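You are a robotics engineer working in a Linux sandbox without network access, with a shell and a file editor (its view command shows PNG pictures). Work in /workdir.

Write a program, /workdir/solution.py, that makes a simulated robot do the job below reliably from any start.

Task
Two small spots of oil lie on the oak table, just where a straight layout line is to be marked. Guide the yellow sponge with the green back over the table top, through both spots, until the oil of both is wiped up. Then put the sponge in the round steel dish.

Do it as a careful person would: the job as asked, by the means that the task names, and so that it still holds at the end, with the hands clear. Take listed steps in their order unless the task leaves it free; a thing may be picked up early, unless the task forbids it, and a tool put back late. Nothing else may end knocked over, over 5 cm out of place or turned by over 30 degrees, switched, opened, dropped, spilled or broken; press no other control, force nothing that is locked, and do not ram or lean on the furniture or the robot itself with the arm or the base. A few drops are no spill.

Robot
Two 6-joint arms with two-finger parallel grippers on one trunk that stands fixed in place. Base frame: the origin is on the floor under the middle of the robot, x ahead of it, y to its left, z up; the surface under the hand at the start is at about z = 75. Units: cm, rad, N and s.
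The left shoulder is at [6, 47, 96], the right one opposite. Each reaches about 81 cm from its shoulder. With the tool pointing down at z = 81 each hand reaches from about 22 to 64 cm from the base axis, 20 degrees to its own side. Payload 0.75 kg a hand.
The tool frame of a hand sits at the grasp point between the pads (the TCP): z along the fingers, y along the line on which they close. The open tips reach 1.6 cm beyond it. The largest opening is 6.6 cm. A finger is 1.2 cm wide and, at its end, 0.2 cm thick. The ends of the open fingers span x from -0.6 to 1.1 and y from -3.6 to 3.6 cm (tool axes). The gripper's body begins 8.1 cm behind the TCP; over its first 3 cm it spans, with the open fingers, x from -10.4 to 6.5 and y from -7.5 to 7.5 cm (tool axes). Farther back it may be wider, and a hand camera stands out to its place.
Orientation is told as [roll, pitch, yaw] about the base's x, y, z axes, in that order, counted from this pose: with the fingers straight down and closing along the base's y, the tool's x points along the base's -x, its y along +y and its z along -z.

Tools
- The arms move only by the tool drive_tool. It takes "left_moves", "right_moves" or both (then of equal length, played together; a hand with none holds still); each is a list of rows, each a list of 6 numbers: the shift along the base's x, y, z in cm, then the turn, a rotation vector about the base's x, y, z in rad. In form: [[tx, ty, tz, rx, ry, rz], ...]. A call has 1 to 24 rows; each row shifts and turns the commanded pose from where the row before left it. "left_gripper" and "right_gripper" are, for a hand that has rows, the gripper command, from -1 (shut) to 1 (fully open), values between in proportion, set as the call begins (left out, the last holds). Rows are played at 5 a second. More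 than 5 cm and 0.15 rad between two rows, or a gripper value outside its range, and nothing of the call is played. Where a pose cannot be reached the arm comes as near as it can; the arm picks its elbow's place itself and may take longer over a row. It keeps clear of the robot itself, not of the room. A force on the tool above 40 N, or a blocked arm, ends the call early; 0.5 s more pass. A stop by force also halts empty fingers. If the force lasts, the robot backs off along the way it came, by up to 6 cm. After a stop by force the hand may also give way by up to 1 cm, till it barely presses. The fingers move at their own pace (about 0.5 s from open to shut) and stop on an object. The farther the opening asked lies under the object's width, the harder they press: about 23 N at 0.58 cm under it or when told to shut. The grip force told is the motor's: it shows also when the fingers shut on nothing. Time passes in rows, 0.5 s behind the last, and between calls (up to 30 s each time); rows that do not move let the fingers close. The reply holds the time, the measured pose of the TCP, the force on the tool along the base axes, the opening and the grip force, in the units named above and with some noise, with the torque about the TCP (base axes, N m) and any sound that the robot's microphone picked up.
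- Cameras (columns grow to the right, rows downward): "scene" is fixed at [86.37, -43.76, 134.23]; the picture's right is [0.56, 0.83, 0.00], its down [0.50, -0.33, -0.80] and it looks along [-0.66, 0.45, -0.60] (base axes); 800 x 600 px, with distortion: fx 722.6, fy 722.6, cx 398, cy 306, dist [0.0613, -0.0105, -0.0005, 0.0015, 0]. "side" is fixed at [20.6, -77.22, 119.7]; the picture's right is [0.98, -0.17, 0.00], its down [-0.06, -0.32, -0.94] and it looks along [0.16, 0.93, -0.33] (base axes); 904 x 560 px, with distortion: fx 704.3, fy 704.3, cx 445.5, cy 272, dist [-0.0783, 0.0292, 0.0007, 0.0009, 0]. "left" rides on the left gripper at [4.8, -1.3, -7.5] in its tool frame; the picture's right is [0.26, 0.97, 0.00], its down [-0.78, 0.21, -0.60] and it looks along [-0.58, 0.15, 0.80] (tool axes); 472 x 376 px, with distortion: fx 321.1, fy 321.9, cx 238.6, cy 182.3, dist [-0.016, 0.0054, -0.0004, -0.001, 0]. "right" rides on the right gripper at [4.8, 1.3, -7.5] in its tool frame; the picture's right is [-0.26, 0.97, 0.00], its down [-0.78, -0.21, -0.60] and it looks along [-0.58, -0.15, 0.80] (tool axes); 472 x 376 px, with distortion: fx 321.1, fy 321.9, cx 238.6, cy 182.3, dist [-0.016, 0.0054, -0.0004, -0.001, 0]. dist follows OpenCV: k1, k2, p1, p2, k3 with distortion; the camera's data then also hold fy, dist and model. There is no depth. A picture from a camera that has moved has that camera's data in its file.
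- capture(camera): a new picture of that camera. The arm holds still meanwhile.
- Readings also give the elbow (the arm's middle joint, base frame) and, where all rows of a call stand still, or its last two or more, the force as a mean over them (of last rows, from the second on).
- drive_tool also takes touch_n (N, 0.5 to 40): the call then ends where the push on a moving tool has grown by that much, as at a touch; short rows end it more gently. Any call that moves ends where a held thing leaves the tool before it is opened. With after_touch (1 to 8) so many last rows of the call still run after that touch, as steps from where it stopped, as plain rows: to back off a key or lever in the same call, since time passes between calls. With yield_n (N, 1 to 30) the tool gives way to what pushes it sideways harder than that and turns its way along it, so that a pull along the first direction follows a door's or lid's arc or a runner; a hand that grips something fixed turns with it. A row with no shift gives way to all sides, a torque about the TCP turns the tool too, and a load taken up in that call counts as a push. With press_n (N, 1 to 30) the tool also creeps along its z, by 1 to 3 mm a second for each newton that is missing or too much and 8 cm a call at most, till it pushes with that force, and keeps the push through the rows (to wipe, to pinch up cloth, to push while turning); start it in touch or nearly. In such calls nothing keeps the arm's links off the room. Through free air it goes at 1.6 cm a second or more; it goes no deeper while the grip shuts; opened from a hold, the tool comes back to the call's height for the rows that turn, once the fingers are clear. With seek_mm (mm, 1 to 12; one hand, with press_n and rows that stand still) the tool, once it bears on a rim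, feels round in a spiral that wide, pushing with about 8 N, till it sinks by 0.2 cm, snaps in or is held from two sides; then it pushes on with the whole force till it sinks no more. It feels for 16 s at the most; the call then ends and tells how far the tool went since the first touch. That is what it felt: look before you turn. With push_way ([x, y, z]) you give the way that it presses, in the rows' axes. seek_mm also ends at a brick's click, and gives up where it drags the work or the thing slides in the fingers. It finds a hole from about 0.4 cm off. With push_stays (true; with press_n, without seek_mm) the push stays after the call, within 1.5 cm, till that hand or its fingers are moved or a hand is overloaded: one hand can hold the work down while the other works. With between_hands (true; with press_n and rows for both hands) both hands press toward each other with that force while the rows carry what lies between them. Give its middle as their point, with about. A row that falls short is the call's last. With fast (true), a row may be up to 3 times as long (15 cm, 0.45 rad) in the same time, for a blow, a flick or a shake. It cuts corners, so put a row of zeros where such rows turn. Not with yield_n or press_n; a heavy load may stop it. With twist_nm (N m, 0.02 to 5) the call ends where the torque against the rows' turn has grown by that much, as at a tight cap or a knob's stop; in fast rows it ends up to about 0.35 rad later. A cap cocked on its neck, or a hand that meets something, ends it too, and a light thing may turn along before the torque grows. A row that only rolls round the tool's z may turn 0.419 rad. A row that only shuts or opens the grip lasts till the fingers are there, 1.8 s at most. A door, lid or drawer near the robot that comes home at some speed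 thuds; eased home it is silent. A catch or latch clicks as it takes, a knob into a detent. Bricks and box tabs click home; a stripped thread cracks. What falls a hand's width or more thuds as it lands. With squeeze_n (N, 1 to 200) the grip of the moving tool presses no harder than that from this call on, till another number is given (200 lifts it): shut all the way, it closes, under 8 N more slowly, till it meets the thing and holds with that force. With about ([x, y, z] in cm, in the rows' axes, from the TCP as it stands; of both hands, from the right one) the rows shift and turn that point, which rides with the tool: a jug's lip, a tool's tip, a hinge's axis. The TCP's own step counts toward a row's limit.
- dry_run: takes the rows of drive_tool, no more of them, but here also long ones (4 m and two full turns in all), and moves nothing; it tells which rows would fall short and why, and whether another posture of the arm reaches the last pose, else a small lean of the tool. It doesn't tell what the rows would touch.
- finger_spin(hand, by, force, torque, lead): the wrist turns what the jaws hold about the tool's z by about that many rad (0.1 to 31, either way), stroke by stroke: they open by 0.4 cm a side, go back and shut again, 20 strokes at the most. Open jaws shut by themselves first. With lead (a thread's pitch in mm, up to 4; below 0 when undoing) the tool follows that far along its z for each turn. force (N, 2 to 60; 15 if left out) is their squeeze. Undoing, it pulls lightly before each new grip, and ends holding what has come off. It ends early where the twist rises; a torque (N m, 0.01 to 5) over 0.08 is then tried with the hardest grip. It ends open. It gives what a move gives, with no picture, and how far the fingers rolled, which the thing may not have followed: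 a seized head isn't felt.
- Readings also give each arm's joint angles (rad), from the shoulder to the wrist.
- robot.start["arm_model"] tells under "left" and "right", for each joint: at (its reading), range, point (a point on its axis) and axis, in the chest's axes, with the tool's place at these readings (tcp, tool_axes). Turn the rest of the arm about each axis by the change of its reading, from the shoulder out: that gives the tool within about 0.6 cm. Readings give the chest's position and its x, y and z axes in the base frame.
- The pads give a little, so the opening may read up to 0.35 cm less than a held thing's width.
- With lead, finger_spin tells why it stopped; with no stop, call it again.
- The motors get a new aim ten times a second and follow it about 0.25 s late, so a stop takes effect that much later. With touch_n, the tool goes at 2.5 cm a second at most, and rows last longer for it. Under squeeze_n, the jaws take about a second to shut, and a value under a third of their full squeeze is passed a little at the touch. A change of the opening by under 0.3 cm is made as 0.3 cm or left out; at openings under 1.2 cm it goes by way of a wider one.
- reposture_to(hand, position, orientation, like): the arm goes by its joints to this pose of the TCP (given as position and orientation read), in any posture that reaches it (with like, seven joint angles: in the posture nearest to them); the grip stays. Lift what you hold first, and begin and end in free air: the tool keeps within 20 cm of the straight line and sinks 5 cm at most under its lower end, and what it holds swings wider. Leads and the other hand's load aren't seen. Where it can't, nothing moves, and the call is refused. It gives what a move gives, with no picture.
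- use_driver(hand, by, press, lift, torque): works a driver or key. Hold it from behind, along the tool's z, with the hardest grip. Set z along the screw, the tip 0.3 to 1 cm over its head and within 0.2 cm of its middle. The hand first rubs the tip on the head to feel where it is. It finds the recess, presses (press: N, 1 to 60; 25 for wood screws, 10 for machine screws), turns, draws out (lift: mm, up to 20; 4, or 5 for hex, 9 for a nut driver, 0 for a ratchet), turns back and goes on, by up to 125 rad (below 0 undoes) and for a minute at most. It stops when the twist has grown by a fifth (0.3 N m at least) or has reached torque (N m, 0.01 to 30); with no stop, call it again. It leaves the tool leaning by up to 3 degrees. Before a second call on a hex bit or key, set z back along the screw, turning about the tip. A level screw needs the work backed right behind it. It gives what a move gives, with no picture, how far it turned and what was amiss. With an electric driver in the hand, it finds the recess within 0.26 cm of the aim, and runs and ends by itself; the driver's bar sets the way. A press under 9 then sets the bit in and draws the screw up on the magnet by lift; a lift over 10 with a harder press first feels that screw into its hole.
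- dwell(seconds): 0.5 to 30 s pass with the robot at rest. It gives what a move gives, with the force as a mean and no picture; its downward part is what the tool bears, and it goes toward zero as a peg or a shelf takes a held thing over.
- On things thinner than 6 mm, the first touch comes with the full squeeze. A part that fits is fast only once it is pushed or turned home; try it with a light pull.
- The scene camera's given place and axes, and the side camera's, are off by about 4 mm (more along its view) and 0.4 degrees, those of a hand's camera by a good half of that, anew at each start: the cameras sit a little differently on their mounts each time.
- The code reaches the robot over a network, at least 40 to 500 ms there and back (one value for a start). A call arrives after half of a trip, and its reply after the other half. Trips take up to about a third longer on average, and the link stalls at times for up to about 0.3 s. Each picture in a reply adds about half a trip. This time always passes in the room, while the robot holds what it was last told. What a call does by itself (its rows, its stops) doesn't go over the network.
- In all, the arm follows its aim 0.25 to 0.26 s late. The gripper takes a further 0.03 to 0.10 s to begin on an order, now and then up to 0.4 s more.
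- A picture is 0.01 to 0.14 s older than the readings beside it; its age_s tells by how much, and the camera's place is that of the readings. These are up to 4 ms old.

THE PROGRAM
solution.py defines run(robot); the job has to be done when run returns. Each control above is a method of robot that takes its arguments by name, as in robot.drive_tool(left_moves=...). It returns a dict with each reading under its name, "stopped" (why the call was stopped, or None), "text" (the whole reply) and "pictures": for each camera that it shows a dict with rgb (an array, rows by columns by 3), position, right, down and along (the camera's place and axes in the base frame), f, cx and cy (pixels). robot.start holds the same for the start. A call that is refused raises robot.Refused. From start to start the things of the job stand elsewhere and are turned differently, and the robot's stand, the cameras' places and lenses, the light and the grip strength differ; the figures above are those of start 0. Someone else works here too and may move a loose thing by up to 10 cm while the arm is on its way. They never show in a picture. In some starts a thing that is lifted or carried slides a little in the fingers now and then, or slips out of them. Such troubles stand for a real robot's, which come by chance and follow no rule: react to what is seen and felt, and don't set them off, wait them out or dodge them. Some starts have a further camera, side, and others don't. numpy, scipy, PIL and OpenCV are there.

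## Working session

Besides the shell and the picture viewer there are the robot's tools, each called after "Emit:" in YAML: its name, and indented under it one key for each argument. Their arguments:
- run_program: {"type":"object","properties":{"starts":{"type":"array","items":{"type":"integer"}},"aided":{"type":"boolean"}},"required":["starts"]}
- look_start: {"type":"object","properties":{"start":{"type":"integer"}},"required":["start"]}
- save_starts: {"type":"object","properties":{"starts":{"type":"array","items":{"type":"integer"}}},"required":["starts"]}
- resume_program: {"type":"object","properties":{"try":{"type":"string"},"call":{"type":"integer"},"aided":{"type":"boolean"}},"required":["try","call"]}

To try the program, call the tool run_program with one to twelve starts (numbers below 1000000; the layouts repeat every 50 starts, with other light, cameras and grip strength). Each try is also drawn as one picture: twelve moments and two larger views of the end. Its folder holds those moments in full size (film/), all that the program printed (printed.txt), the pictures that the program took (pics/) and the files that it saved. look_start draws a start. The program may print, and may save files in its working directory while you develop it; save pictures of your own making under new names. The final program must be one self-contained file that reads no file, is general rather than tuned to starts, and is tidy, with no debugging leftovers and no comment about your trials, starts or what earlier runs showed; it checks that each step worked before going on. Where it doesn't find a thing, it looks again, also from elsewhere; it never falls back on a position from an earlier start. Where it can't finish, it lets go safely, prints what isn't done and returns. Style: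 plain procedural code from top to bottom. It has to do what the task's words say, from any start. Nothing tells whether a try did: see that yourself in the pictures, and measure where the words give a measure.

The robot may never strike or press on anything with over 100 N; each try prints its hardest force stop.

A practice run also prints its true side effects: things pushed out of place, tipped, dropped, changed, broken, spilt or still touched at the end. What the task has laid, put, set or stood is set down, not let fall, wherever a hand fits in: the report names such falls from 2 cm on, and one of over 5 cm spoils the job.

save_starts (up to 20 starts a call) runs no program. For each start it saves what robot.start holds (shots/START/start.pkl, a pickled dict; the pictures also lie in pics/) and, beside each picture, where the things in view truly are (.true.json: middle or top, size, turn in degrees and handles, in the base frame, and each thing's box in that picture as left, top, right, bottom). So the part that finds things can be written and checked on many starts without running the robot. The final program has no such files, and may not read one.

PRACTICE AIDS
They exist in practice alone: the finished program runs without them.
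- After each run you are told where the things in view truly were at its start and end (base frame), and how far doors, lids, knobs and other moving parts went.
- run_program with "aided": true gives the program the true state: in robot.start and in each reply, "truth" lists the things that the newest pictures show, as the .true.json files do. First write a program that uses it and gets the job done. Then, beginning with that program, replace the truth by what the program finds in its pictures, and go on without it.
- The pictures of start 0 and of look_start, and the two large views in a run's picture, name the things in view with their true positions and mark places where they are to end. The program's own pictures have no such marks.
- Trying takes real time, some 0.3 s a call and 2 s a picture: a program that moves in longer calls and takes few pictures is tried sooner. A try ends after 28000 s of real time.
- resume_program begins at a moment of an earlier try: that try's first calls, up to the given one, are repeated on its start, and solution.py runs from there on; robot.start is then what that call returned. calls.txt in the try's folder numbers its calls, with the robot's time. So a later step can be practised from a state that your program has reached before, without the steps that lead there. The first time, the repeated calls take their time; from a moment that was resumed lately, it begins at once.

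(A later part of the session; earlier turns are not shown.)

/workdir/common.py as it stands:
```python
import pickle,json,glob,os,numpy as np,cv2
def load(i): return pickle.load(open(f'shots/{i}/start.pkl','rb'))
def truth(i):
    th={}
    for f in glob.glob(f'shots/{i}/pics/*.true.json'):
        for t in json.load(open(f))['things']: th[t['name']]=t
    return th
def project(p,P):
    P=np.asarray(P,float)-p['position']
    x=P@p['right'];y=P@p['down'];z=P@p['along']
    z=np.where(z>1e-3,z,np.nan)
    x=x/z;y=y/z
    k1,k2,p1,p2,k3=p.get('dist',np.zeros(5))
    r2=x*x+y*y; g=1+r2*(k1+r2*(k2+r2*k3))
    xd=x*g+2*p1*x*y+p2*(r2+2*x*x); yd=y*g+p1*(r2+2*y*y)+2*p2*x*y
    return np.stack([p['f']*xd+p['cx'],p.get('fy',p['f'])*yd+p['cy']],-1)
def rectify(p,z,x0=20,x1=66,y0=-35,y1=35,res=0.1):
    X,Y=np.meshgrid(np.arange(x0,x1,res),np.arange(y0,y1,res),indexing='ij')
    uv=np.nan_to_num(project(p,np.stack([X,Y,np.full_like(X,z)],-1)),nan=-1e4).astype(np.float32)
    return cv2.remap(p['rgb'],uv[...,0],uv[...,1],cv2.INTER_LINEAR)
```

View /workdir/view/r0.png

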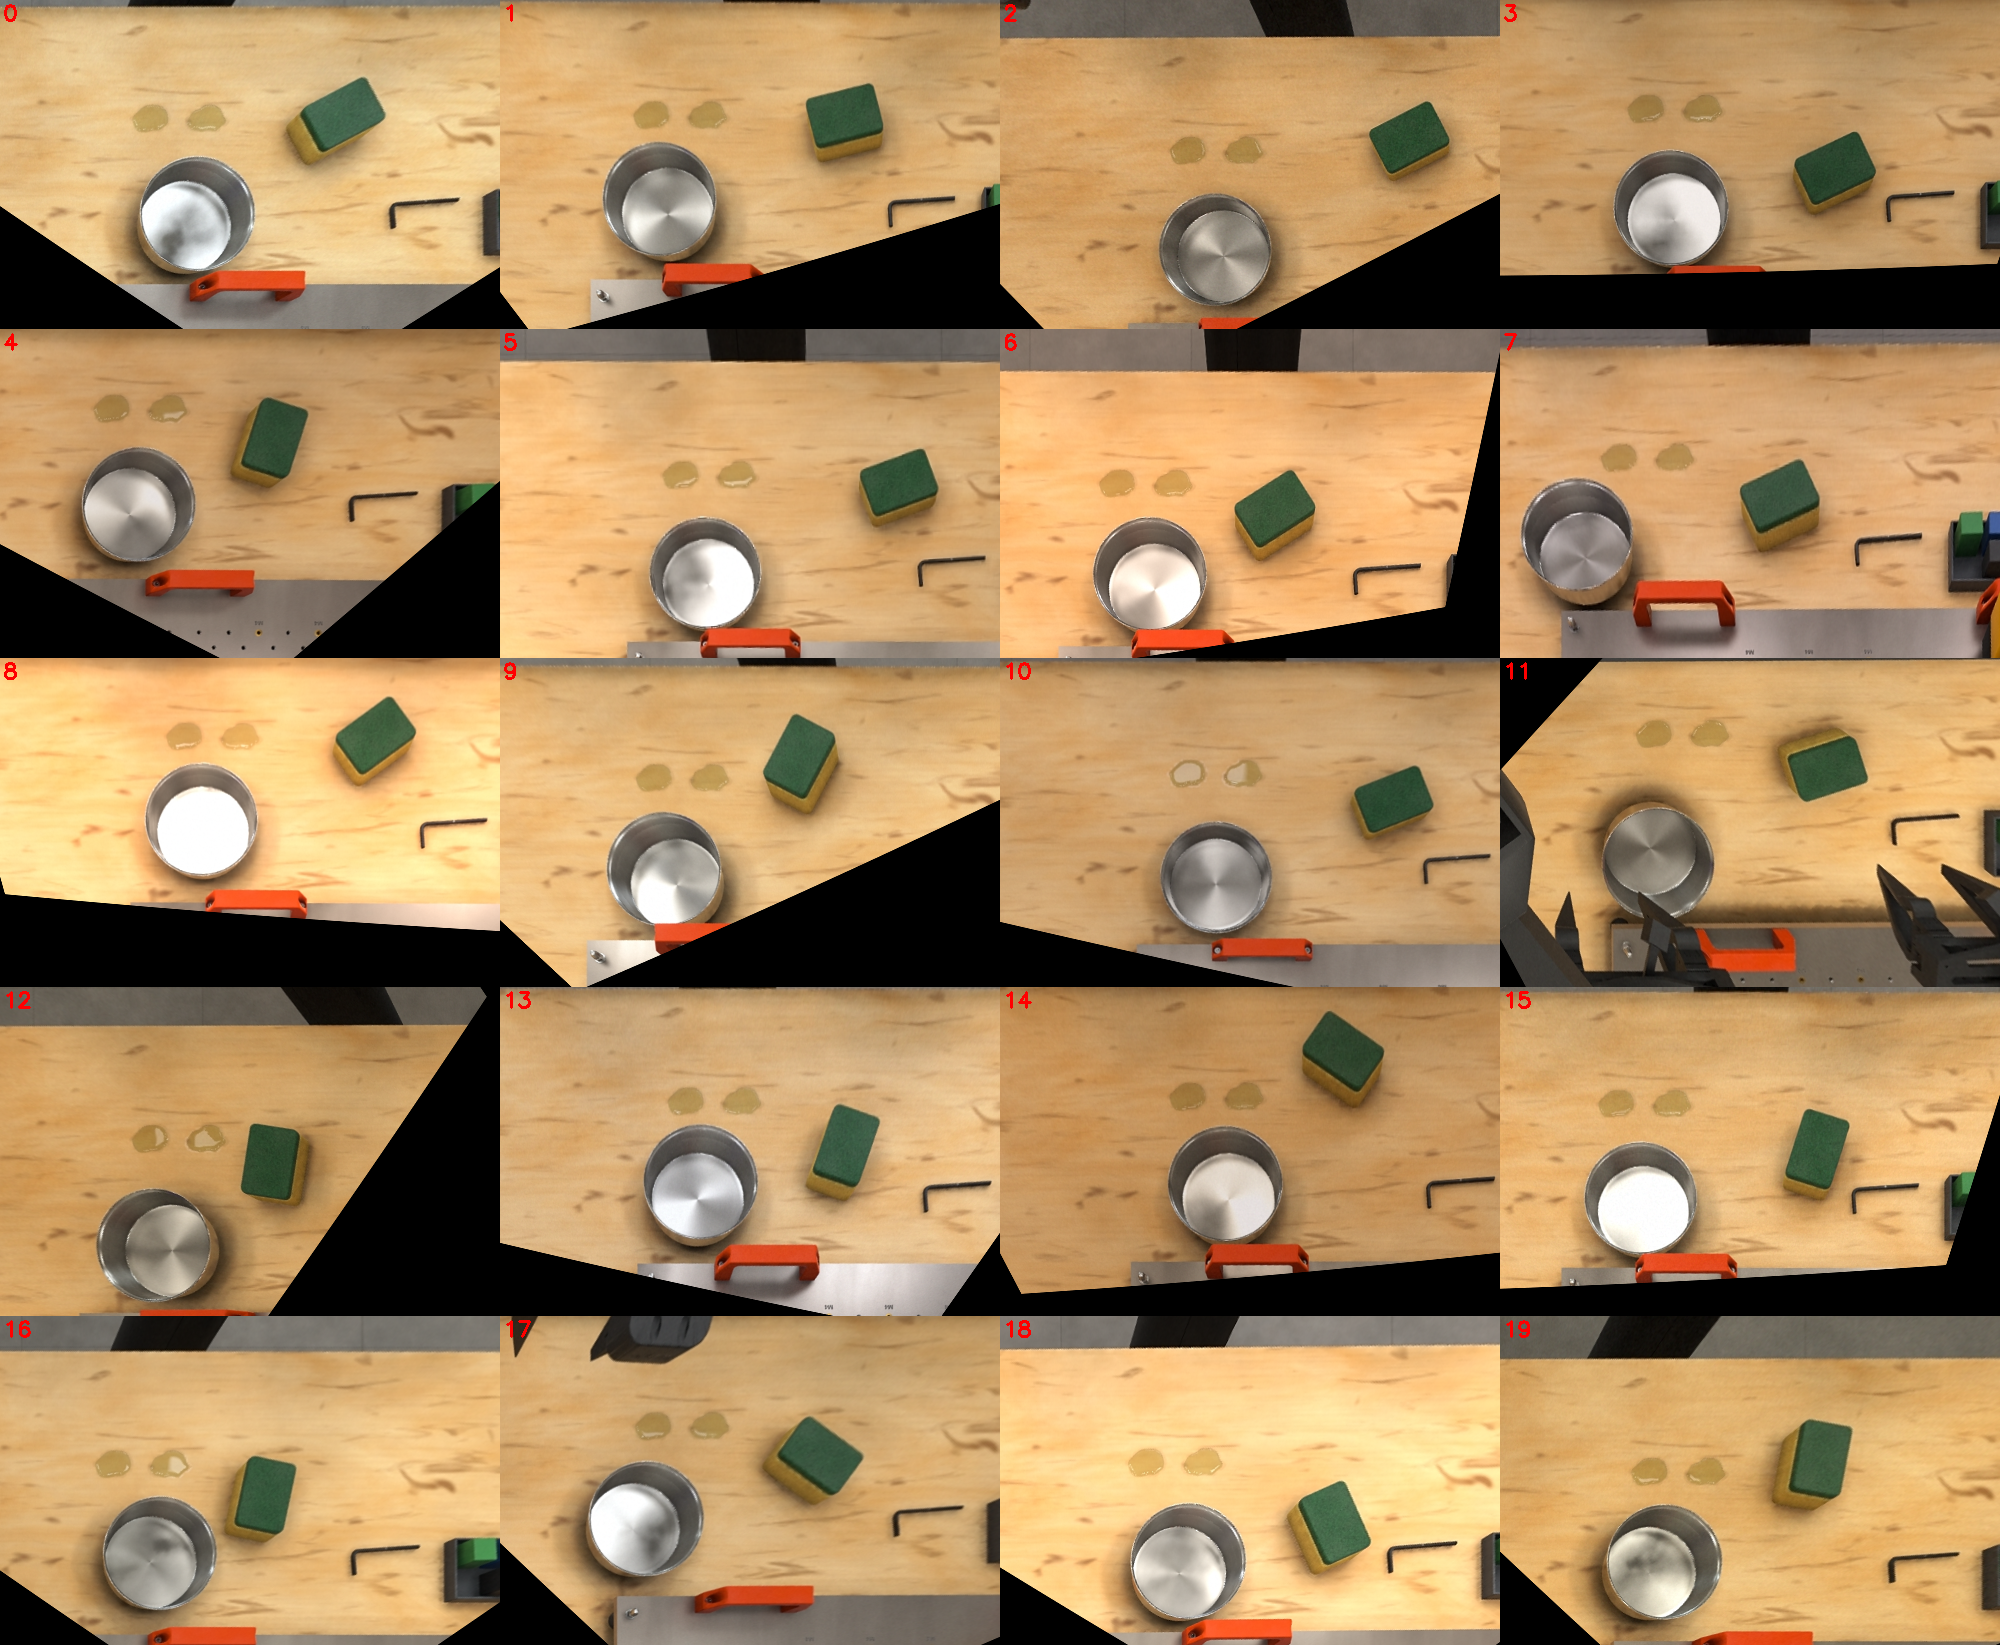

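View /workdir/view/r1.png

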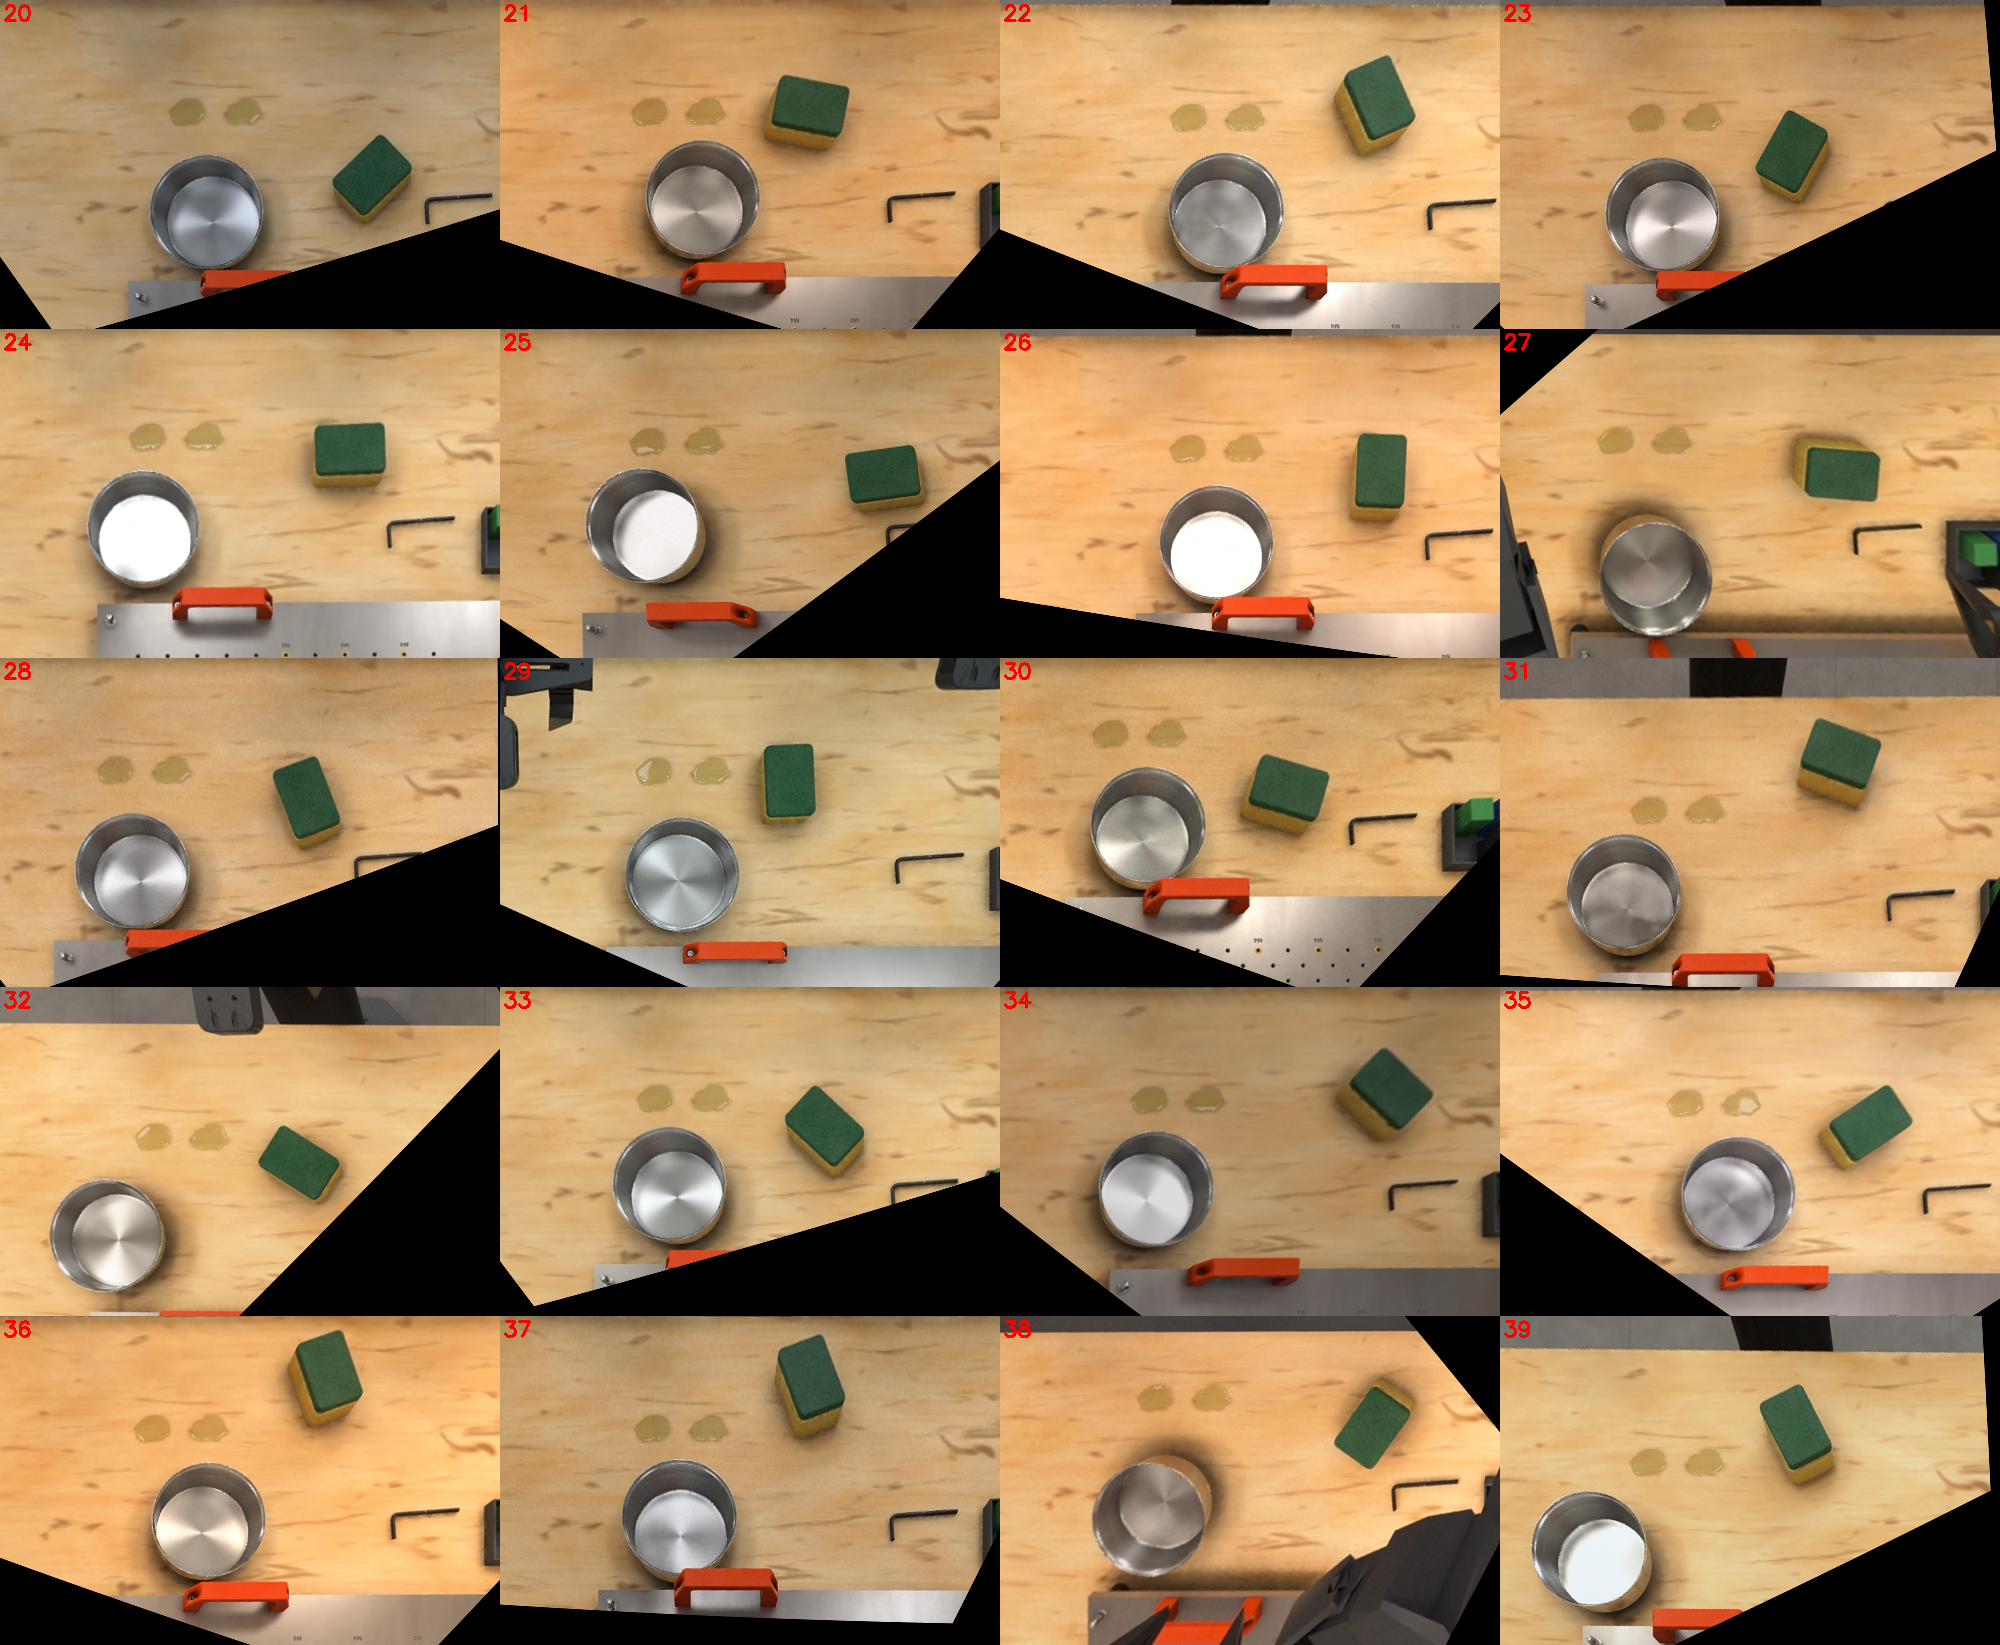

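View /workdir/view/b.png

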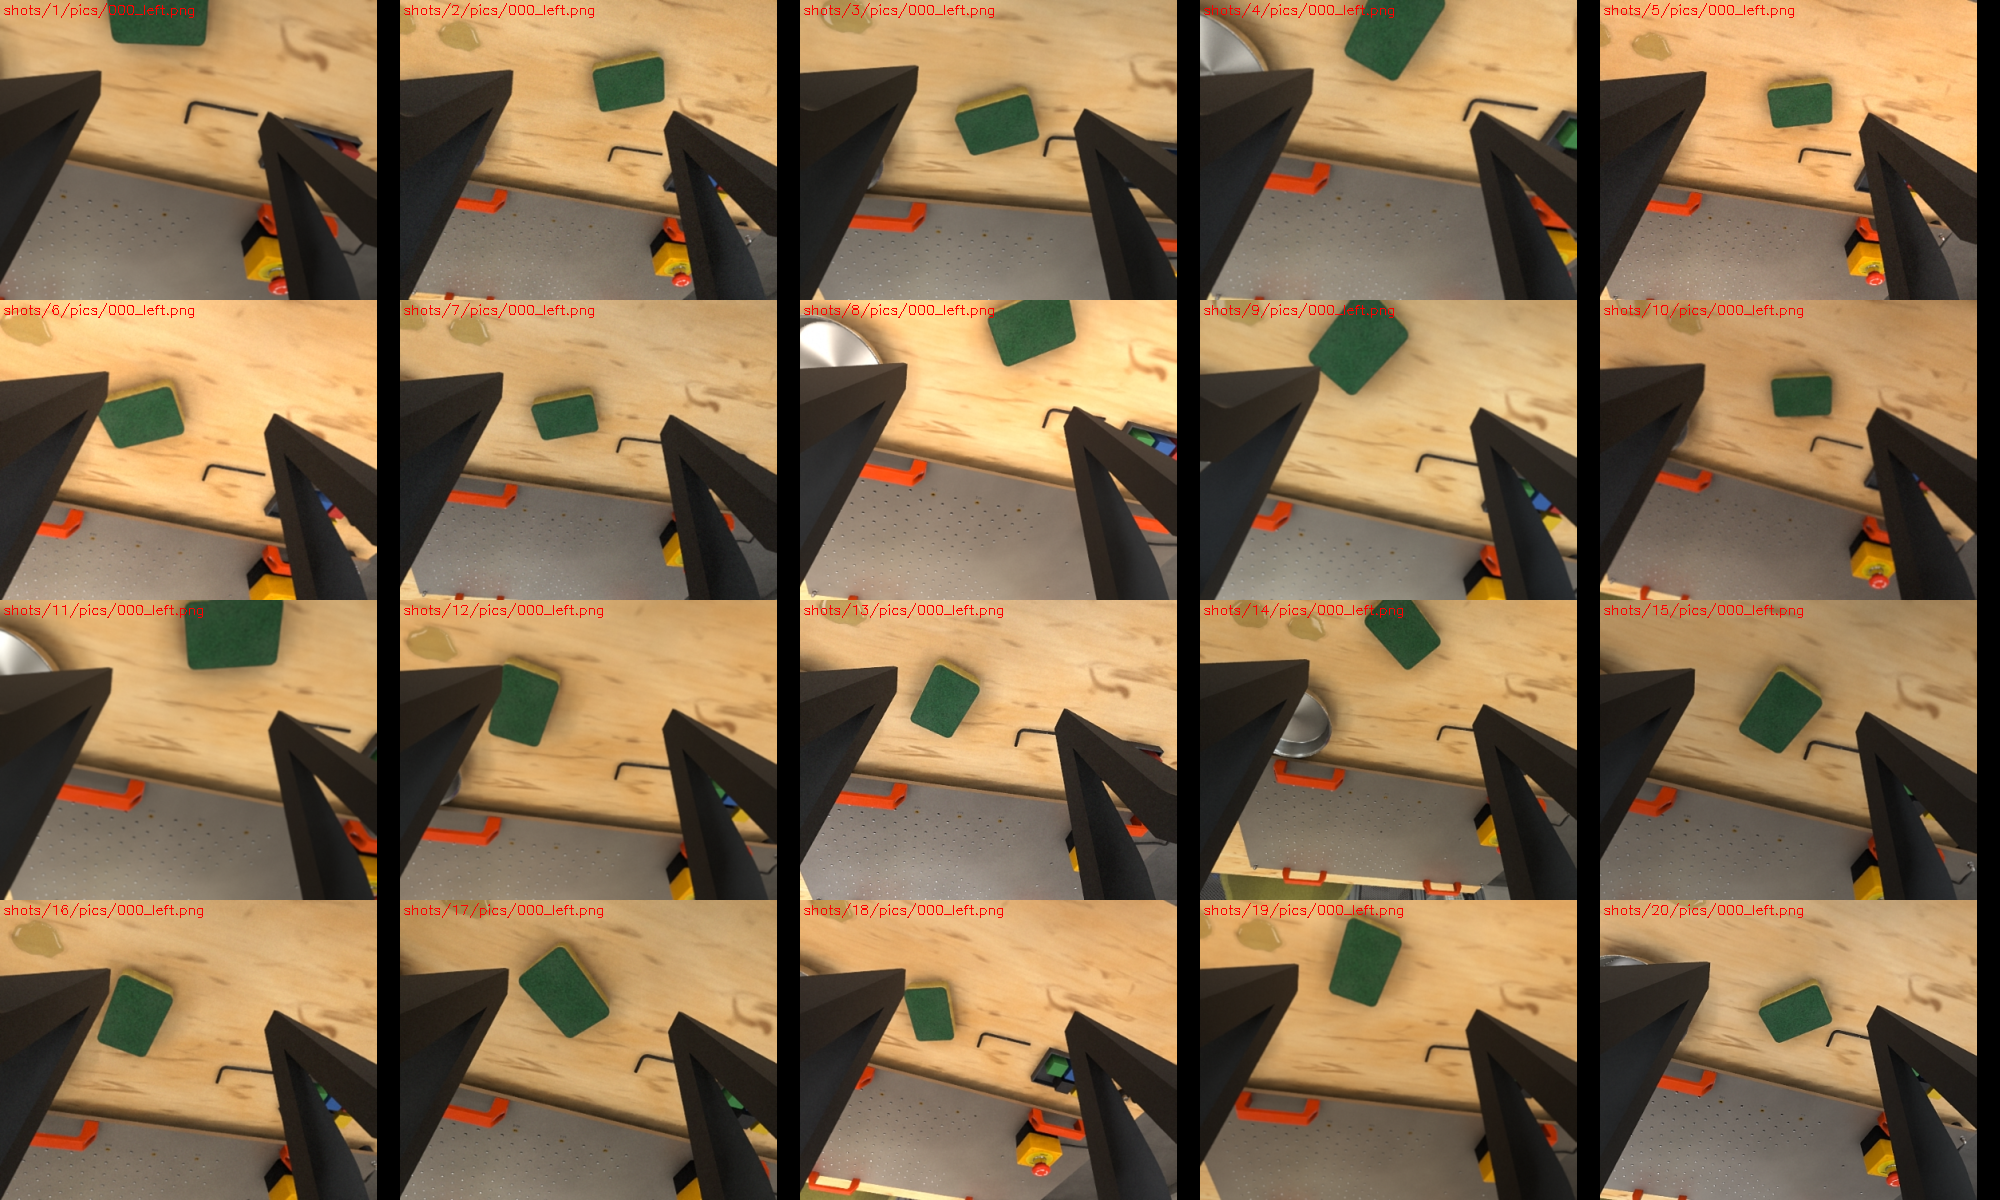

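```bash
cd /workdir; cat > solution.py <<'EOF'
import numpy as np
from scipy.spatial.transform import Rotation as Rot
R0=np.diag([-1.,1,-1])
def pose(r,h): return np.array(r[h+'_position']), Rot.from_euler('xyz',r[h+'_orientation']).as_matrix()@R0
def run(robot):
    np.set_printoptions(precision=3,suppress=True)
    r=robot.start
    print(r.get('truth'))
    def mv(h,rows,**k):
        r=robot.drive_tool(**{h+'_moves':rows},**k)
        print(rows[0],len(rows),k,'->',r['time'],r[h+'_position'],r[h+'_orientation'],r[h+'_wrist_force'],r[h+'_grip_width'],r['stopped'],list(r.get('pictures',{})))
        return r
    r=mv('left',[[0,0,0,0,0,0]])
    print(r['text']); print(list(r))
    r=mv('left',[[1,0,-3,0,0,0.1]]*4)
    r=mv('left',[[0,0,0,0,0,0]]*3)
    for k in range(4): r=mv('left',[[0,0.2,0,0,0,0]])
    for k in range(4): r=mv('left',[[0,-0.2,0,0,0,0]])
    for k in range(3): r=mv('left',[[0.2,0,0,0,0,0]])
    for k in range(3): r=mv('left',[[-0.2,0,0,0,0,0]])
    d=robot.dry_run(right_moves=[[10,40,-20,0,0,0]]); print(d)
    d=robot.dry_run(right_moves=[[-10,20,-15,0,0,0.7]]); print(d)
    c=robot.capture(camera='left'); print({k:v for k,v in c.items() if k!='pictures'}, list(c['pictures']))
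    c=robot.dwell(seconds=0.5); print(c['text'])
EOF
```

```text
(no output)
```

Emit:
run_program:
  starts: [0]
  aided: true

```text
start 0: the program ran to its end; ended at 19 s after 21 calls; force stops 0; side effects: sponge was laid on the spill, not wiped over it; picture: runs/003_start0/film.png
truly, at the start (base frame, cm): sponge middle [37.9, 10.3, 76.6]; parts dish top [52.0, -10.0, 76.4], turned -90.0 degrees; hex key middle [49.5, 24.0, 75.2], turned -86.0 degrees; steel parts dish middle [52.0, -10.0, 77.1], turned -90.0 degrees; green practice cube middle [49.3, 34.7, 76.8], turned -88.0 degrees; blue practice cube middle [49.3, 38.5, 76.8], turned -90.0 degrees; cube tray middle [51.2, 38.5, 75.8], turned -90.0 degrees; black practice cube middle [53.1, 38.5, 76.8], turned -89.0 degrees; red practice cube middle [49.3, 42.3, 76.8], turned -92.0 degrees; yellow practice cube middle [53.1, 42.3, 76.8], turned -91.0 degrees
truly, at the end (base frame, cm): sponge middle [37.9, 10.3, 76.6]; parts dish top [52.0, -10.0, 76.4], turned -90.0 degrees; hex key middle [49.5, 24.0, 75.2], turned -86.0 degrees; steel parts dish middle [52.0, -10.0, 77.1], turned -90.0 degrees; green practice cube middle [49.3, 34.7, 76.8], turned -88.0 degrees; blue practice cube middle [49.3, 38.5, 76.8], turned -90.0 degrees; cube tray middle [51.2, 38.5, 75.8], turned -90.0 degrees; black practice cube middle [53.1, 38.5, 76.8], turned -89.0 degrees; red practice cube middle [49.3, 42.3, 76.8], turned -92.0 degrees; yellow practice cube middle [53.1, 42.3, 76.8], turned -91.0 degrees; yellow box stop release knob middle [68.5, 39.7, 87.4], turned to -0.0 degrees (shut 0.0, open 40.0); yellow stop box middle [68.5, 40.4, 82.3], turned -90.0 degrees; thumb screw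 middle [52.5, 49.8, 76.4], turned -90.0 degrees
truly, parts that move: yellow box stop release knob turns from 0 (shut) to 40 (open) degrees: -0 at the start, -0 to -0 on the way, -0 at the end
s dish', 'top': [52.0, -10.0, 76.4], 'size': [9.4, 9.4], 'yaw': -90.0}, {'name': 'hex key', 'centre': [49.5, 24.0, 75.2], 'size': [9.5, 3.6, 0.5], 'yaw': -86.0, 'tilt': 0, 'foot_top_z': [75.0, 75.5], 'handles': [[47.9, 24.8, 75.2]]}, {'name': 'steel parts dish', 'centre': [52.0, -10.0, 77.1], 'size': [15.0, 14.6, 4.2], 'yaw': -90.0, 'tilt': 0, 'foot_top_z': [75.0, 79.2]}, {'name': 'green practice cube', 'centre': [49.3, 34.7, 76.8], 'size': [3.0, 3.0, 3.0], 'yaw': -88.0, 'tilt': 0, 'foot_top_z': [75.3, 78.3]}, {'name': 'blue practice cube', 'centre': [49.3, 38.5, 76.8], 'size': [3.0, 3.0, 3.0], 'yaw': -90.0, 'tilt': 0, 'foot_top_z': [75.3, 78.3]}, {'name': 'cube tray', 'centre': [51.2, 38.5, 75.8], 'size': [12.2, 8.4, 1.6], 'yaw': -90.0, 'tilt': 0, 'foot_top_z': [75.0, 76.6]}, {'name': 'black practice cube', 'centre': [53.1, 38.5, 76.8], 'size': [3.0, 3.0, 3.0], 'yaw': -89.0, 'tilt': 0, 'foot_top_z': [75.3, 78.3]}, {'name': 'red practice cube', 'centre': [49.3, 42.3, 76.8], 'size': [3.0, 3.0, 3.0], 'yaw': -92.0, 'tilt': 0, 'foot_top_z': [75.3, 78.3]}, {'name': 'yellow practice cube', 'centre': [53.1, 42.3, 76.8], 'size': [3.0, 3.0, 3.0], 'yaw': -91.0, 'tilt': 0, 'foot_top_z': [75.3, 78.3]}, {'name': 'yellow box stop release knob', 'centre': [68.5, 39.7, 87.4], 'handles': [[68.5, 39.7, 87.4]], 'moves': 'turns', 'axis': [0.0, 0.0, -1.0], 'pivot': [68.5, 39.7, 85.0], 'now': -0.0, 'shut_open': [0.0, 40.0]}, {'name': 'yellow stop box', 'centre': [68.5, 40.4, 82.3], 'size': [8.9, 7.2, 8.1], 'yaw': -90.0, 'tilt': 0, 'foot_top_z': [78.2, 86.3]}, {'name': 'thumb screw', 'centre': [52.5,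 49.8, 76.4], 'size': [2.4, 2.4, 2.9], 'yaw': -90.0, 'tilt': 180, 'foot_top_z': [75.0, 77.9]}]} ['left']
time: 19.3
left_position: [38.08, 9.71, 85.49]
left_orientation: [0.014, 0.002, 0.398]
left_wrist_force: [7.2, -8.2, 2.3]
left_mean force: [7.4, -7.68, 1.75]
left_wrist_torque: [0.2, 0.24, -0.01]
left_grip_width: 6.59
left_gripper_force: 0.1
left_joint angles: [0.862, 0.602, 0.0, 1.375, -0.003, 1.178, 1.258]
left_elbow: [20.29, 30.4, 117.3]
right_position: [44.25, -31.17, 100.35]
right_orientation: [0.0, 0.011, 0.0]
right_wrist_force: [-0.3, -0.1, 0.1]
right_mean force: [-0.48, -0.33, -0.04]
right_wrist_torque: [-0.04, -0.07, 0.02]
right_grip_width: 6.59
right_gripper_force: 0.0
right_joint angles: [0.391, 0.202, 0.0, 1.497, 0.005, 1.452, 0.389]
right_elbow: [17.0, -42.51, 124.21]
chest position: [-0.02, 0.02, 95.99]
chest axes: [[1.0, 0.0, 0.0], [0.0, 1.0, 0.0], [0.0, 0.0, 1.0]]
```

```bash
cd /workdir; ls -R runs/003_start0 | head -60; cut -c1-420 runs/003_start0/printed.txt | head -70; cat runs/003_start0/calls.txt | head -30
```

```text
runs/003_start0:
calls.txt
film
film.png
pics
printed.txt
solution.py

runs/003_start0/film:
00_0s.png
01_0s.png
02_6s.png
03_6s.png
04_6s.png
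05_11s.png
06_11s.png
07_17s.png
08_17s.png
09_17s.png
10_19s.png
11_19s.png

runs/003_start0/pics:
000_left.json
000_left.png
000_right.json
000_right.png
000_scene.json
000_scene.png
000_side.json
000_side.png
023_left.json
023_left.png
[{'name': 'sponge', 'centre': [37.9, 10.3, 76.6], 'corners': [[42.6, 7.7, 75.3], [38.5, 15.7, 75.3], [33.2, 12.9, 75.3], [37.3, 4.9, 76.7]], 'top_z': 78.2}, {'name': 'parts dish', 'top': [52.0, -10.0, 76.4], 'size': [9.4, 9.4], 'yaw': -90.0}, {'name': 'hex key', 'centre': [49.5, 24.0, 75.2], 'size': [9.5, 3.6, 0.5], 'yaw': -86.0, 'tilt': 0, 'foot_top_z': [75.0, 75.5], 'handles': [[47.9, 24.8, 75.2]]}, {'name': 'steel
[0, 0, 0, 0, 0, 0] 1 {} -> 0.9 [34.12, 9.48, 97.6] [0.01, 0.007, 0.0] [6.9, -9.9, 5.3] 6.59 None []
time: 0.9
left_position: [34.12, 9.48, 97.6]
left_orientation: [0.01, 0.007, 0.0]
left_wrist_force: [6.9, -9.9, 5.3]
left_mean force: [6.62, -8.51, 4.54]
left_wrist_torque: [0.25, 0.2, 0.0]
left_grip_width: 6.59
left_gripper_force: 0.1
left_joint angles: [0.929, 0.408, 0.0, 1.281, 0.0, 1.464, 0.927]
left_elbow: [16.4, 33.09, 121.2]
right_position: [44.24, -31.19, 100.33]
right_orientation: [0.0, 0.011, 0.0]
right_wrist_force: [-2.7, -1.0, -2.0]
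right_mean force: [-2.62, -0.67, -1.13]
right_wrist_torque: [-0.03, -0.17, 0.04]
right_grip_width: 6.59
right_gripper_force: 0.0
right_joint angles: [0.391, 0.202, 0.0, 1.499, 0.003, 1.452, 0.387]
right_elbow: [17.0, -42.51, 124.21]
left joints allow a turn about the tool's z of: [3.84, -2.094]
chest position: [-0.02, 0.02, 95.99]
chest axes: [[1.0, 0.0, 0.0], [0.0, 1.0, 0.0], [0.0, 0.0, 1.0]]
['stopped', 'text', 'time', 'left_position', 'left_orientation', 'left_wrist_force', 'left_mean force', 'left_wrist_torque', 'left_grip_width', 'left_gripper_force', 'left_joint angles', 'left_elbow', 'right_position', 'right_orientation', 'right_wrist_force', 'right_mean force', 'right_wrist_torque', 'right_grip_width', 'right_gripper_force', 'right_joint angles', 'right_elbow', "left joints allow a turn about the t
[1, 0, -3, 0, 0, 0.1] 4 {} -> 2.4 [37.95, 9.51, 86.51] [0.0, -0.004, 0.388] [2.9, -4.1, 5.1] 6.59 None []
[0, 0, 0, 0, 0, 0] 3 {} -> 3.8 [37.93, 9.59, 86.32] [0.0, -0.002, 0.393] [-1.1, 0.7, 3.8] 6.59 None []
[0, 0.2, 0, 0, 0, 0] 1 {} -> 4.7 [37.96, 9.61, 86.29] [0.0, -0.003, 0.393] [2.4, -4.0, 5.0] 6.59 None []
[0, 0.2, 0, 0, 0, 0] 1 {} -> 5.7 [37.91, 9.86, 86.01] [0.005, -0.002, 0.396] [5.9, -7.3, 4.0] 6.59 None []
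[0, 0.2, 0, 0, 0, 0] 1 {} -> 6.7 [37.92, 10.05, 85.79] [0.009, 0.0, 0.396] [6.0, -9.2, 3.4] 6.59 None []
[0, 0.2, 0, 0, 0, 0] 1 {} -> 7.6 [37.96, 10.27, 85.61] [0.01, 0.0, 0.398] [7.0, -9.6, 2.6] 6.59 None []
[0, -0.2, 0, 0, 0, 0] 1 {} -> 8.6 [37.96, 10.29, 85.59] [0.012, 0.002, 0.398] [3.2, -3.1, 0.5] 6.59 None []
[0, -0.2, 0, 0, 0, 0] 1 {} -> 9.5 [37.93, 10.26, 85.59] [0.012, 0.0, 0.398] [-8.1, 9.4, -2.2] 6.59 None []
[0, -0.2, 0, 0, 0, 0] 1 {} -> 10.5 [37.87, 10.1, 85.77] [0.01, 0.0, 0.398] [-10.9, 14.7, -1.3] 6.59 None []
[0, -0.2, 0, 0, 0, 0] 1 {} -> 11.4 [37.99, 9.8, 85.94] [0.007, -0.002, 0.398] [-12.7, 15.1, -1.2] 6.59 None []
[0.2, 0, 0, 0, 0, 0] 1 {} -> 12.4 [38.08, 9.68, 85.93] [0.007, 0.0, 0.398] [-12.6, 15.3, -1.6] 6.59 None []
[0.2, 0, 0, 0, 0, 0] 1 {} -> 13.3 [38.14, 9.6, 85.81] [0.007, 0.0, 0.398] [-13.9, 15.1, -1.6] 6.59 None []
[0.2, 0, 0, 0, 0, 0] 1 {} -> 14.3 [38.3, 9.57, 85.82] [0.007, 0.0, 0.396] [-13.7, 14.6, -0.5] 6.59 None []
[-0.2, 0, 0, 0, 0, 0] 1 {} -> 15.2 [38.35, 9.58, 85.82] [0.007, -0.002, 0.396] [-0.8, 1.3, 2.0] 6.59 None []
[-0.2, 0, 0, 0, 0, 0] 1 {} -> 16.2 [38.3, 9.62, 85.74] [0.009, 0.0, 0.398] [6.3, -6.4, 3.0] 6.59 None []
[-0.2, 0, 0, 0, 0, 0] 1 {} -> 17.1 [38.13, 9.68, 85.53] [0.014, 0.002, 0.398] [8.5, -8.8, 1.3] 6.59 None []
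{'stopped': None, 'text': 'right hand would fall short: row 1 (row 1: the arm is stretched; short by 18.7 cm and 0.0 rad; no clear posture reaches the last pose from here)', 'right hand would fall short': 'row 1 (row 1: the arm is stretched; short by 18.7 cm and 0.0 rad; no clear posture reaches the last pose from here)', 'truth': [{'name': 'sponge', 'centre': [37.9, 10.3, 76.6], 'corners': [[42.6, 7.7, 75.3], [38.5,
{'stopped': None, 'text': 'every row is in reach', 'every row is in reach': '', 'truth': [{'name': 'sponge', 'centre': [37.9, 10.3, 76.6], 'corners': [[42.6, 7.7, 75.3], [38.5, 15.7, 75.3], [33.2, 12.9, 75.3], [37.3, 4.9, 76.7]], 'top_z': 78.2}, {'name': 'parts dish', 'top': [52.0, -10.0, 76.4], 'size': [9.4, 9.4], 'yaw': -90.0}, {'name': 'hex key', 'centre': [49.5, 24.0, 75.2], 'size': [9.5, 3.6, 0.5], 'yaw': -86.0,
{'stopped': None, 'text': 'taken', 'taken': '', 'truth': [{'name': 'sponge', 'centre': [37.9, 10.3, 76.6], 'corners': [[42.6, 7.7, 75.3], [38.5, 15.7, 75.3], [33.2, 12.9, 75.3], [37.3, 4.9, 76.7]], 'top_z': 78.2}, {'name': 'parts dish', 'top': [52.0, -10.0, 76.4], 'size': [9.4, 9.4], 'yaw': -90.0}, {'name': 'hex key', 'centre': [49.5, 24.0, 75.2], 'size': [9.5, 3.6, 0.5], 'yaw': -86.0, 'tilt': 0, 'foot_top_z': [75.0,
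time: 19.3
left_position: [38.08, 9.71, 85.49]
left_orientation: [0.014, 0.002, 0.398]
left_wrist_force: [7.2, -8.2, 2.3]
left_mean force: [7.4, -7.68, 1.75]
left_wrist_torque: [0.2, 0.24, -0.01]
left_grip_width: 6.59
left_gripper_force: 0.1
left_joint angles: [0.862, 0.602, 0.0, 1.375, -0.003, 1.178, 1.258]
left_elbow: [20.29, 30.4, 117.3]
right_position: [44.25, -31.17, 100.35]
right_orientation: [0.0, 0.011, 0.0]
right_wrist_force: [-0.3, -0.1, 0.1]
right_mean force: [-0.48, -0.33, -0.04]
right_wrist_torque: [-0.04, -0.07, 0.02]
right_grip_width: 6.59
right_gripper_force: 0.0
right_joint angles: [0.391, 0.202, 0.0, 1.497, 0.005, 1.452, 0.389]
right_elbow: [17.0, -42.51, 124.21]
chest position: [-0.02, 0.02, 95.99]
chest axes: [[1.0, 0.0, 0.0], [0.0, 1.0, 0.0], [0.0, 0.0, 1.0]]
1 0.9 s drive_tool
2 2.4 s drive_tool
3 3.8 s drive_tool
4 4.7 s drive_tool
5 5.7 s drive_tool
6 6.7 s drive_tool
7 7.6 s drive_tool
8 8.6 s drive_tool
9 9.5 s drive_tool
10 10.5 s drive_tool
11 11.4 s drive_tool
12 12.4 s drive_tool
13 13.3 s drive_tool
14 14.3 s drive_tool
15 15.2 s drive_tool
16 16.2 s drive_tool
17 17.1 s drive_tool
18 17.4 s dry_run
19 17.6 s dry_run
20 17.9 s capture
21 19.3 s dwell
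```

```bash
cd /workdir; python3 - <<'EOF'
from common import *
from scipy.spatial.transform import Rotation as Rot
R0=np.diag([-1.,1,-1])
rows=[]
for h in ('left','right'):
  ims=[]
  for i in (0,8):
    s=load(i); p=s['pictures'][h]
    print(i,h,p['rgb'].shape,p['f'],p['cx'],p['cy'])
    P=np.array(s[h+'_position']); R=Rot.from_euler('xyz',s[h+'_orientation']).as_matrix()@R0
    print((p['position']-P)@R, p['right']@R,p['down']@R,p['along']@R)
    im=cv2.resize(p['rgb'][:,:,::-1],None,fx=2,fy=2,interpolation=cv2.INTER_CUBIC)
    im=(255*(im/255.)**0.6).astype(np.uint8)
    for x in (-0.6,0.6):
      for y in (-3.3,3.3):
        u=project(p,P+R@np.array([x,y,1.6]))
        cv2.circle(im,tuple(int(2*a+0.5) for a in u),3,(0,0,255),-1)
    ims.append(im[:740,:940])
  rows.append(np.hstack(ims))
cv2.imwrite('view/c.png',np.vstack(rows))
for i in range(40):
    s=load(i); print(i,[(c,p['rgb'].shape[:2],p['f'],p['model']) for c,p in s['pictures'].items()])
EOF
```

```text
0 left (376, 472, 3) 321.1 238.6 182.3
[ 4.78784792 -1.2746272  -7.53579709] [0.25551205 0.96676347 0.00223359] [-0.77624492  0.20645946 -0.59567839] [-0.57643175  0.1504713   0.80312986]
8 left (376, 472, 3) 321.1 238.6 182.3
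[ 4.75526987 -1.27157643 -7.53925738] [2.55414650e-01 9.66822325e-01 8.99704742e-04] [-0.77534189  0.20544465 -0.59717745] [-0.57751276  0.15192792  0.8021347 ]
0 right (376, 472, 3) 321.1 238.6 182.3
[ 4.77243459  1.20506166 -7.47038115] [-2.55041772e-01  9.66902856e-01  4.60938470e-04] [-0.77597819 -0.20439394 -0.59676412] [-0.57685786 -0.15259549  0.80241001]
8 right (376, 472, 3) 321.1 238.6 182.3
[ 4.70970615  1.23468102 -7.46993513] [-2.57010993e-01  9.66441758e-01  5.36958012e-04] [-0.77502448 -0.20564412 -0.59751328] [-0.5773931  -0.15403313  0.80185829]
0 [('scene', (600, 800), 722.6, 'radial'), ('right', (376, 472), 321.1, 'radial'), ('left', (376, 472), 321.1, 'radial'), ('side', (560, 904), 704.3, 'radial')]
1 [('scene', (600, 800), 803.8, 'radial'), ('right', (376, 472), 321.1, 'radial'), ('left', (376, 472), 321.1, 'radial'), ('side', (560, 904), 686.8, 'radial')]
2 [('scene', (600, 800), 803.8, 'radial'), ('right', (376, 472), 321.1, 'radial'), ('left', (376, 472), 321.1, 'radial'), ('side', (560, 904), 663.1, 'radial')]
3 [('scene', (600, 800), 803.8, 'radial'), ('right', (376, 472), 321.1, 'radial'), ('left', (376, 472), 321.1, 'radial'), ('side', (560, 904), 654.4, 'radial')]
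4 [('scene', (600, 800), 726.1, 'radial'), ('right', (376, 472), 321.1, 'radial'), ('left', (376, 472), 321.1, 'radial'), ('side', (560, 904), 704.3, 'radial')]
5 [('scene', (600, 800), 803.8, 'radial'), ('right', (376, 472), 321.1, 'radial'), ('left', (376, 472), 321.1, 'radial'), ('side', (560, 904), 619.4, 'radial')]
6 [('scene', (600, 800), 803.8, 'radial'), ('right', (376, 472), 321.1, 'radial'), ('left', (376, 472), 321.1, 'radial'), ('side', (560, 904), 644.9, 'radial')]
7 [('scene', (600, 800), 803.8, 'radial'), ('right', (376, 472), 321.1, 'radial'), ('left', (376, 472), 321.1, 'radial'), ('side', (560, 904), 704.3, 'radial')]
8 [('scene', (600, 800), 785.3, 'radial'), ('right', (376, 472), 321.1, 'radial'), ('left', (376, 472), 321.1, 'radial'), ('side', (560, 904), 650.1, 'radial')]
9 [('scene', (600, 800), 803.8, 'radial'), ('right', (376, 472), 321.1, 'radial'), ('left', (376, 472), 321.1, 'radial'), ('side', (560, 904), 656.9, 'radial')]
10 [('scene', (600, 800), 738.9, 'radial'), ('right', (376, 472), 321.1, 'radial'), ('left', (376, 472), 321.1, 'radial'), ('side', (560, 904), 704.3, 'radial')]
11 [('scene', (600, 800), 803.8, 'radial'), ('right', (376, 472), 321.1, 'radial'), ('left', (376, 472), 321.1, 'radial'), ('side', (560, 904), 668.3, 'radial')]
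12 [('scene', (600, 800), 803.8, 'radial'), ('right', (376, 472), 321.1, 'radial'), ('left', (376, 472), 321.1, 'radial'), ('side', (560, 904), 704.3, 'radial')]
13 [('scene', (600, 800), 755.1, 'radial'), ('right', (376, 472), 321.1, 'radial'), ('left', (376, 472), 321.1, 'radial'), ('side', (560, 904), 704.3, 'radial')]
14 [('scene', (600, 800), 745.2, 'radial'), ('right', (376, 472), 321.1, 'radial'), ('left', (376, 472), 321.1, 'radial'), ('side', (560, 904), 682.3, 'radial')]
15 [('scene', (600, 800), 778.6, 'radial'), ('right', (376, 472), 321.1, 'radial'), ('left', (376, 472), 321.1, 'radial'), ('side', (560, 904), 679.0, 'radial')]
16 [('scene', (600, 800), 715.6, 'radial'), ('right', (376, 472), 321.1, 'radial'), ('left', (376, 472), 321.1, 'radial'), ('side', (560, 904), 704.3, 'radial')]
17 [('scene', (600, 800), 707.6, 'radial'), ('right', (376, 472), 321.1, 'radial'), ('left', (376, 472), 321.1, 'radial'), ('side', (560, 904), 704.3, 'radial')]
18 [('scene', (600, 800), 716.9, 'radial'), ('right', (376, 472), 321.1, 'radial'), ('left', (376, 472), 321.1, 'radial'), ('side', (560, 904), 701.0, 'radial')]
19 [('scene', (600, 800), 727.8, 'radial'), ('right', (376, 472), 321.1, 'radial'), ('left', (376, 472), 321.1, 'radial'), ('side', (560, 904), 680.5, 'radial')]
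20 [('scene', (600, 800), 803.8, 'radial'), ('right', (376, 472), 321.1, 'radial'), ('left', (376, 472), 321.1, 'radial'), ('side', (560, 904), 618.2, 'radial')]
21 [('scene', (600, 800), 713.6, 'radial'), ('right', (376, 472), 321.1, 'radial'), ('left', (376, 472), 321.1, 'radial'), ('side', (560, 904), 704.3, 'radial')]
22 [('scene', (600, 800), 709.2, 'radial'), ('right', (376, 472), 321.1, 'radial'), ('left', (376, 472), 321.1, 'radial'), ('side', (560, 904), 704.3, 'radial')]
23 [('scene', (600, 800), 803.8, 'radial'), ('right', (376, 472), 321.1, 'radial'), ('left', (376, 472), 321.1, 'radial'), ('side', (560, 904), 637.8, 'radial')]
24 [('scene', (600, 800), 803.8, 'radial'), ('right', (376, 472), 321.1, 'radial'), ('left', (376, 472), 321.1, 'radial'), ('side', (560, 904), 704.3, 'radial')]
25 [('scene', (600, 800), 803.8, 'radial'), ('right', (376, 472), 321.1, 'radial'), ('left', (376, 472), 321.1, 'radial'), ('side', (560, 904), 704.3, 'radial')]
26 [('scene', (600, 800), 747.8, 'radial'), ('right', (376, 472), 321.1, 'radial'), ('left', (376, 472), 321.1, 'radial'), ('side', (560, 904), 704.3, 'radial')]
27 [('scene', (600, 800), 749.2, 'radial'), ('right', (376, 472), 321.1, 'radial'), ('left', (376, 472), 321.1, 'radial'), ('side', (560, 904), 683.1, 'radial')]
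28 [('scene', (600, 800), 803.8, 'radial'), ('right', (376, 472), 321.1, 'radial'), ('left', (376, 472), 321.1, 'radial'), ('side', (560, 904), 704.3, 'radial')]
29 [('scene', (600, 800), 671.3, 'radial'), ('right', (376, 472), 321.1, 'radial'), ('left', (376, 472), 321.1, 'radial'), ('side', (560, 904), 704.3, 'radial')]
30 [('scene', (600, 800), 749.0, 'radial'), ('right', (376, 472), 321.1, 'radial'), ('left', (376, 472), 321.1, 'radial'), ('side', (560, 904), 704.3, 'radial')]
31 [('scene', (600, 800), 803.8, 'radial'), ('right', (376, 472), 321.1, 'radial'), ('left', (376, 472), 321.1, 'radial'), ('side', (560, 904), 616.9, 'radial')]
32 [('scene', (600, 800), 803.8, 'radial'), ('right', (376, 472), 321.1, 'radial'), ('left', (376, 472), 321.1, 'radial'), ('side', (560, 904), 622.9, 'radial')]
33 [('scene', (600, 800), 803.8, 'radial'), ('right', (376, 472), 321.1, 'radial'), ('left', (376, 472), 321.1, 'radial'), ('side', (560, 904), 649.3, 'radial')]
34 [('scene', (600, 800), 661.3, 'radial'), ('right', (376, 472), 321.1, 'radial'), ('left', (376, 472), 321.1, 'radial'), ('side', (560, 904), 704.3, 'radial')]
35 [('scene', (600, 800), 707.1, 'radial'), ('right', (376, 472), 321.1, 'radial'), ('left', (376, 472), 321.1, 'radial'), ('side', (560, 904), 704.3, 'radial')]
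36 [('scene', (600, 800), 669.6, 'radial'), ('right', (376, 472), 321.1, 'radial'), ('left', (376, 472), 321.1, 'radial'), ('side', (560, 904), 704.3, 'radial')]
37 [('scene', (600, 800), 741.6, 'radial'), ('right', (376, 472), 321.1, 'radial'), ('left', (376, 472), 321.1, 'radial'), ('side', (560, 904), 704.3, 'radial')]
38 [('scene', (600, 800), 729.5, 'radial'), ('right', (376, 472), 321.1, 'radial'), ('left', (376, 472), 321.1, 'radial'), ('side', (560, 904), 636.8, 'radial')]
39 [('scene', (600, 800), 803.8, 'radial'), ('right', (376, 472), 321.1, 'radial'), ('left', (376, 472), 321.1, 'radial'), ('side', (560, 904), 704.3, 'radial')]
```

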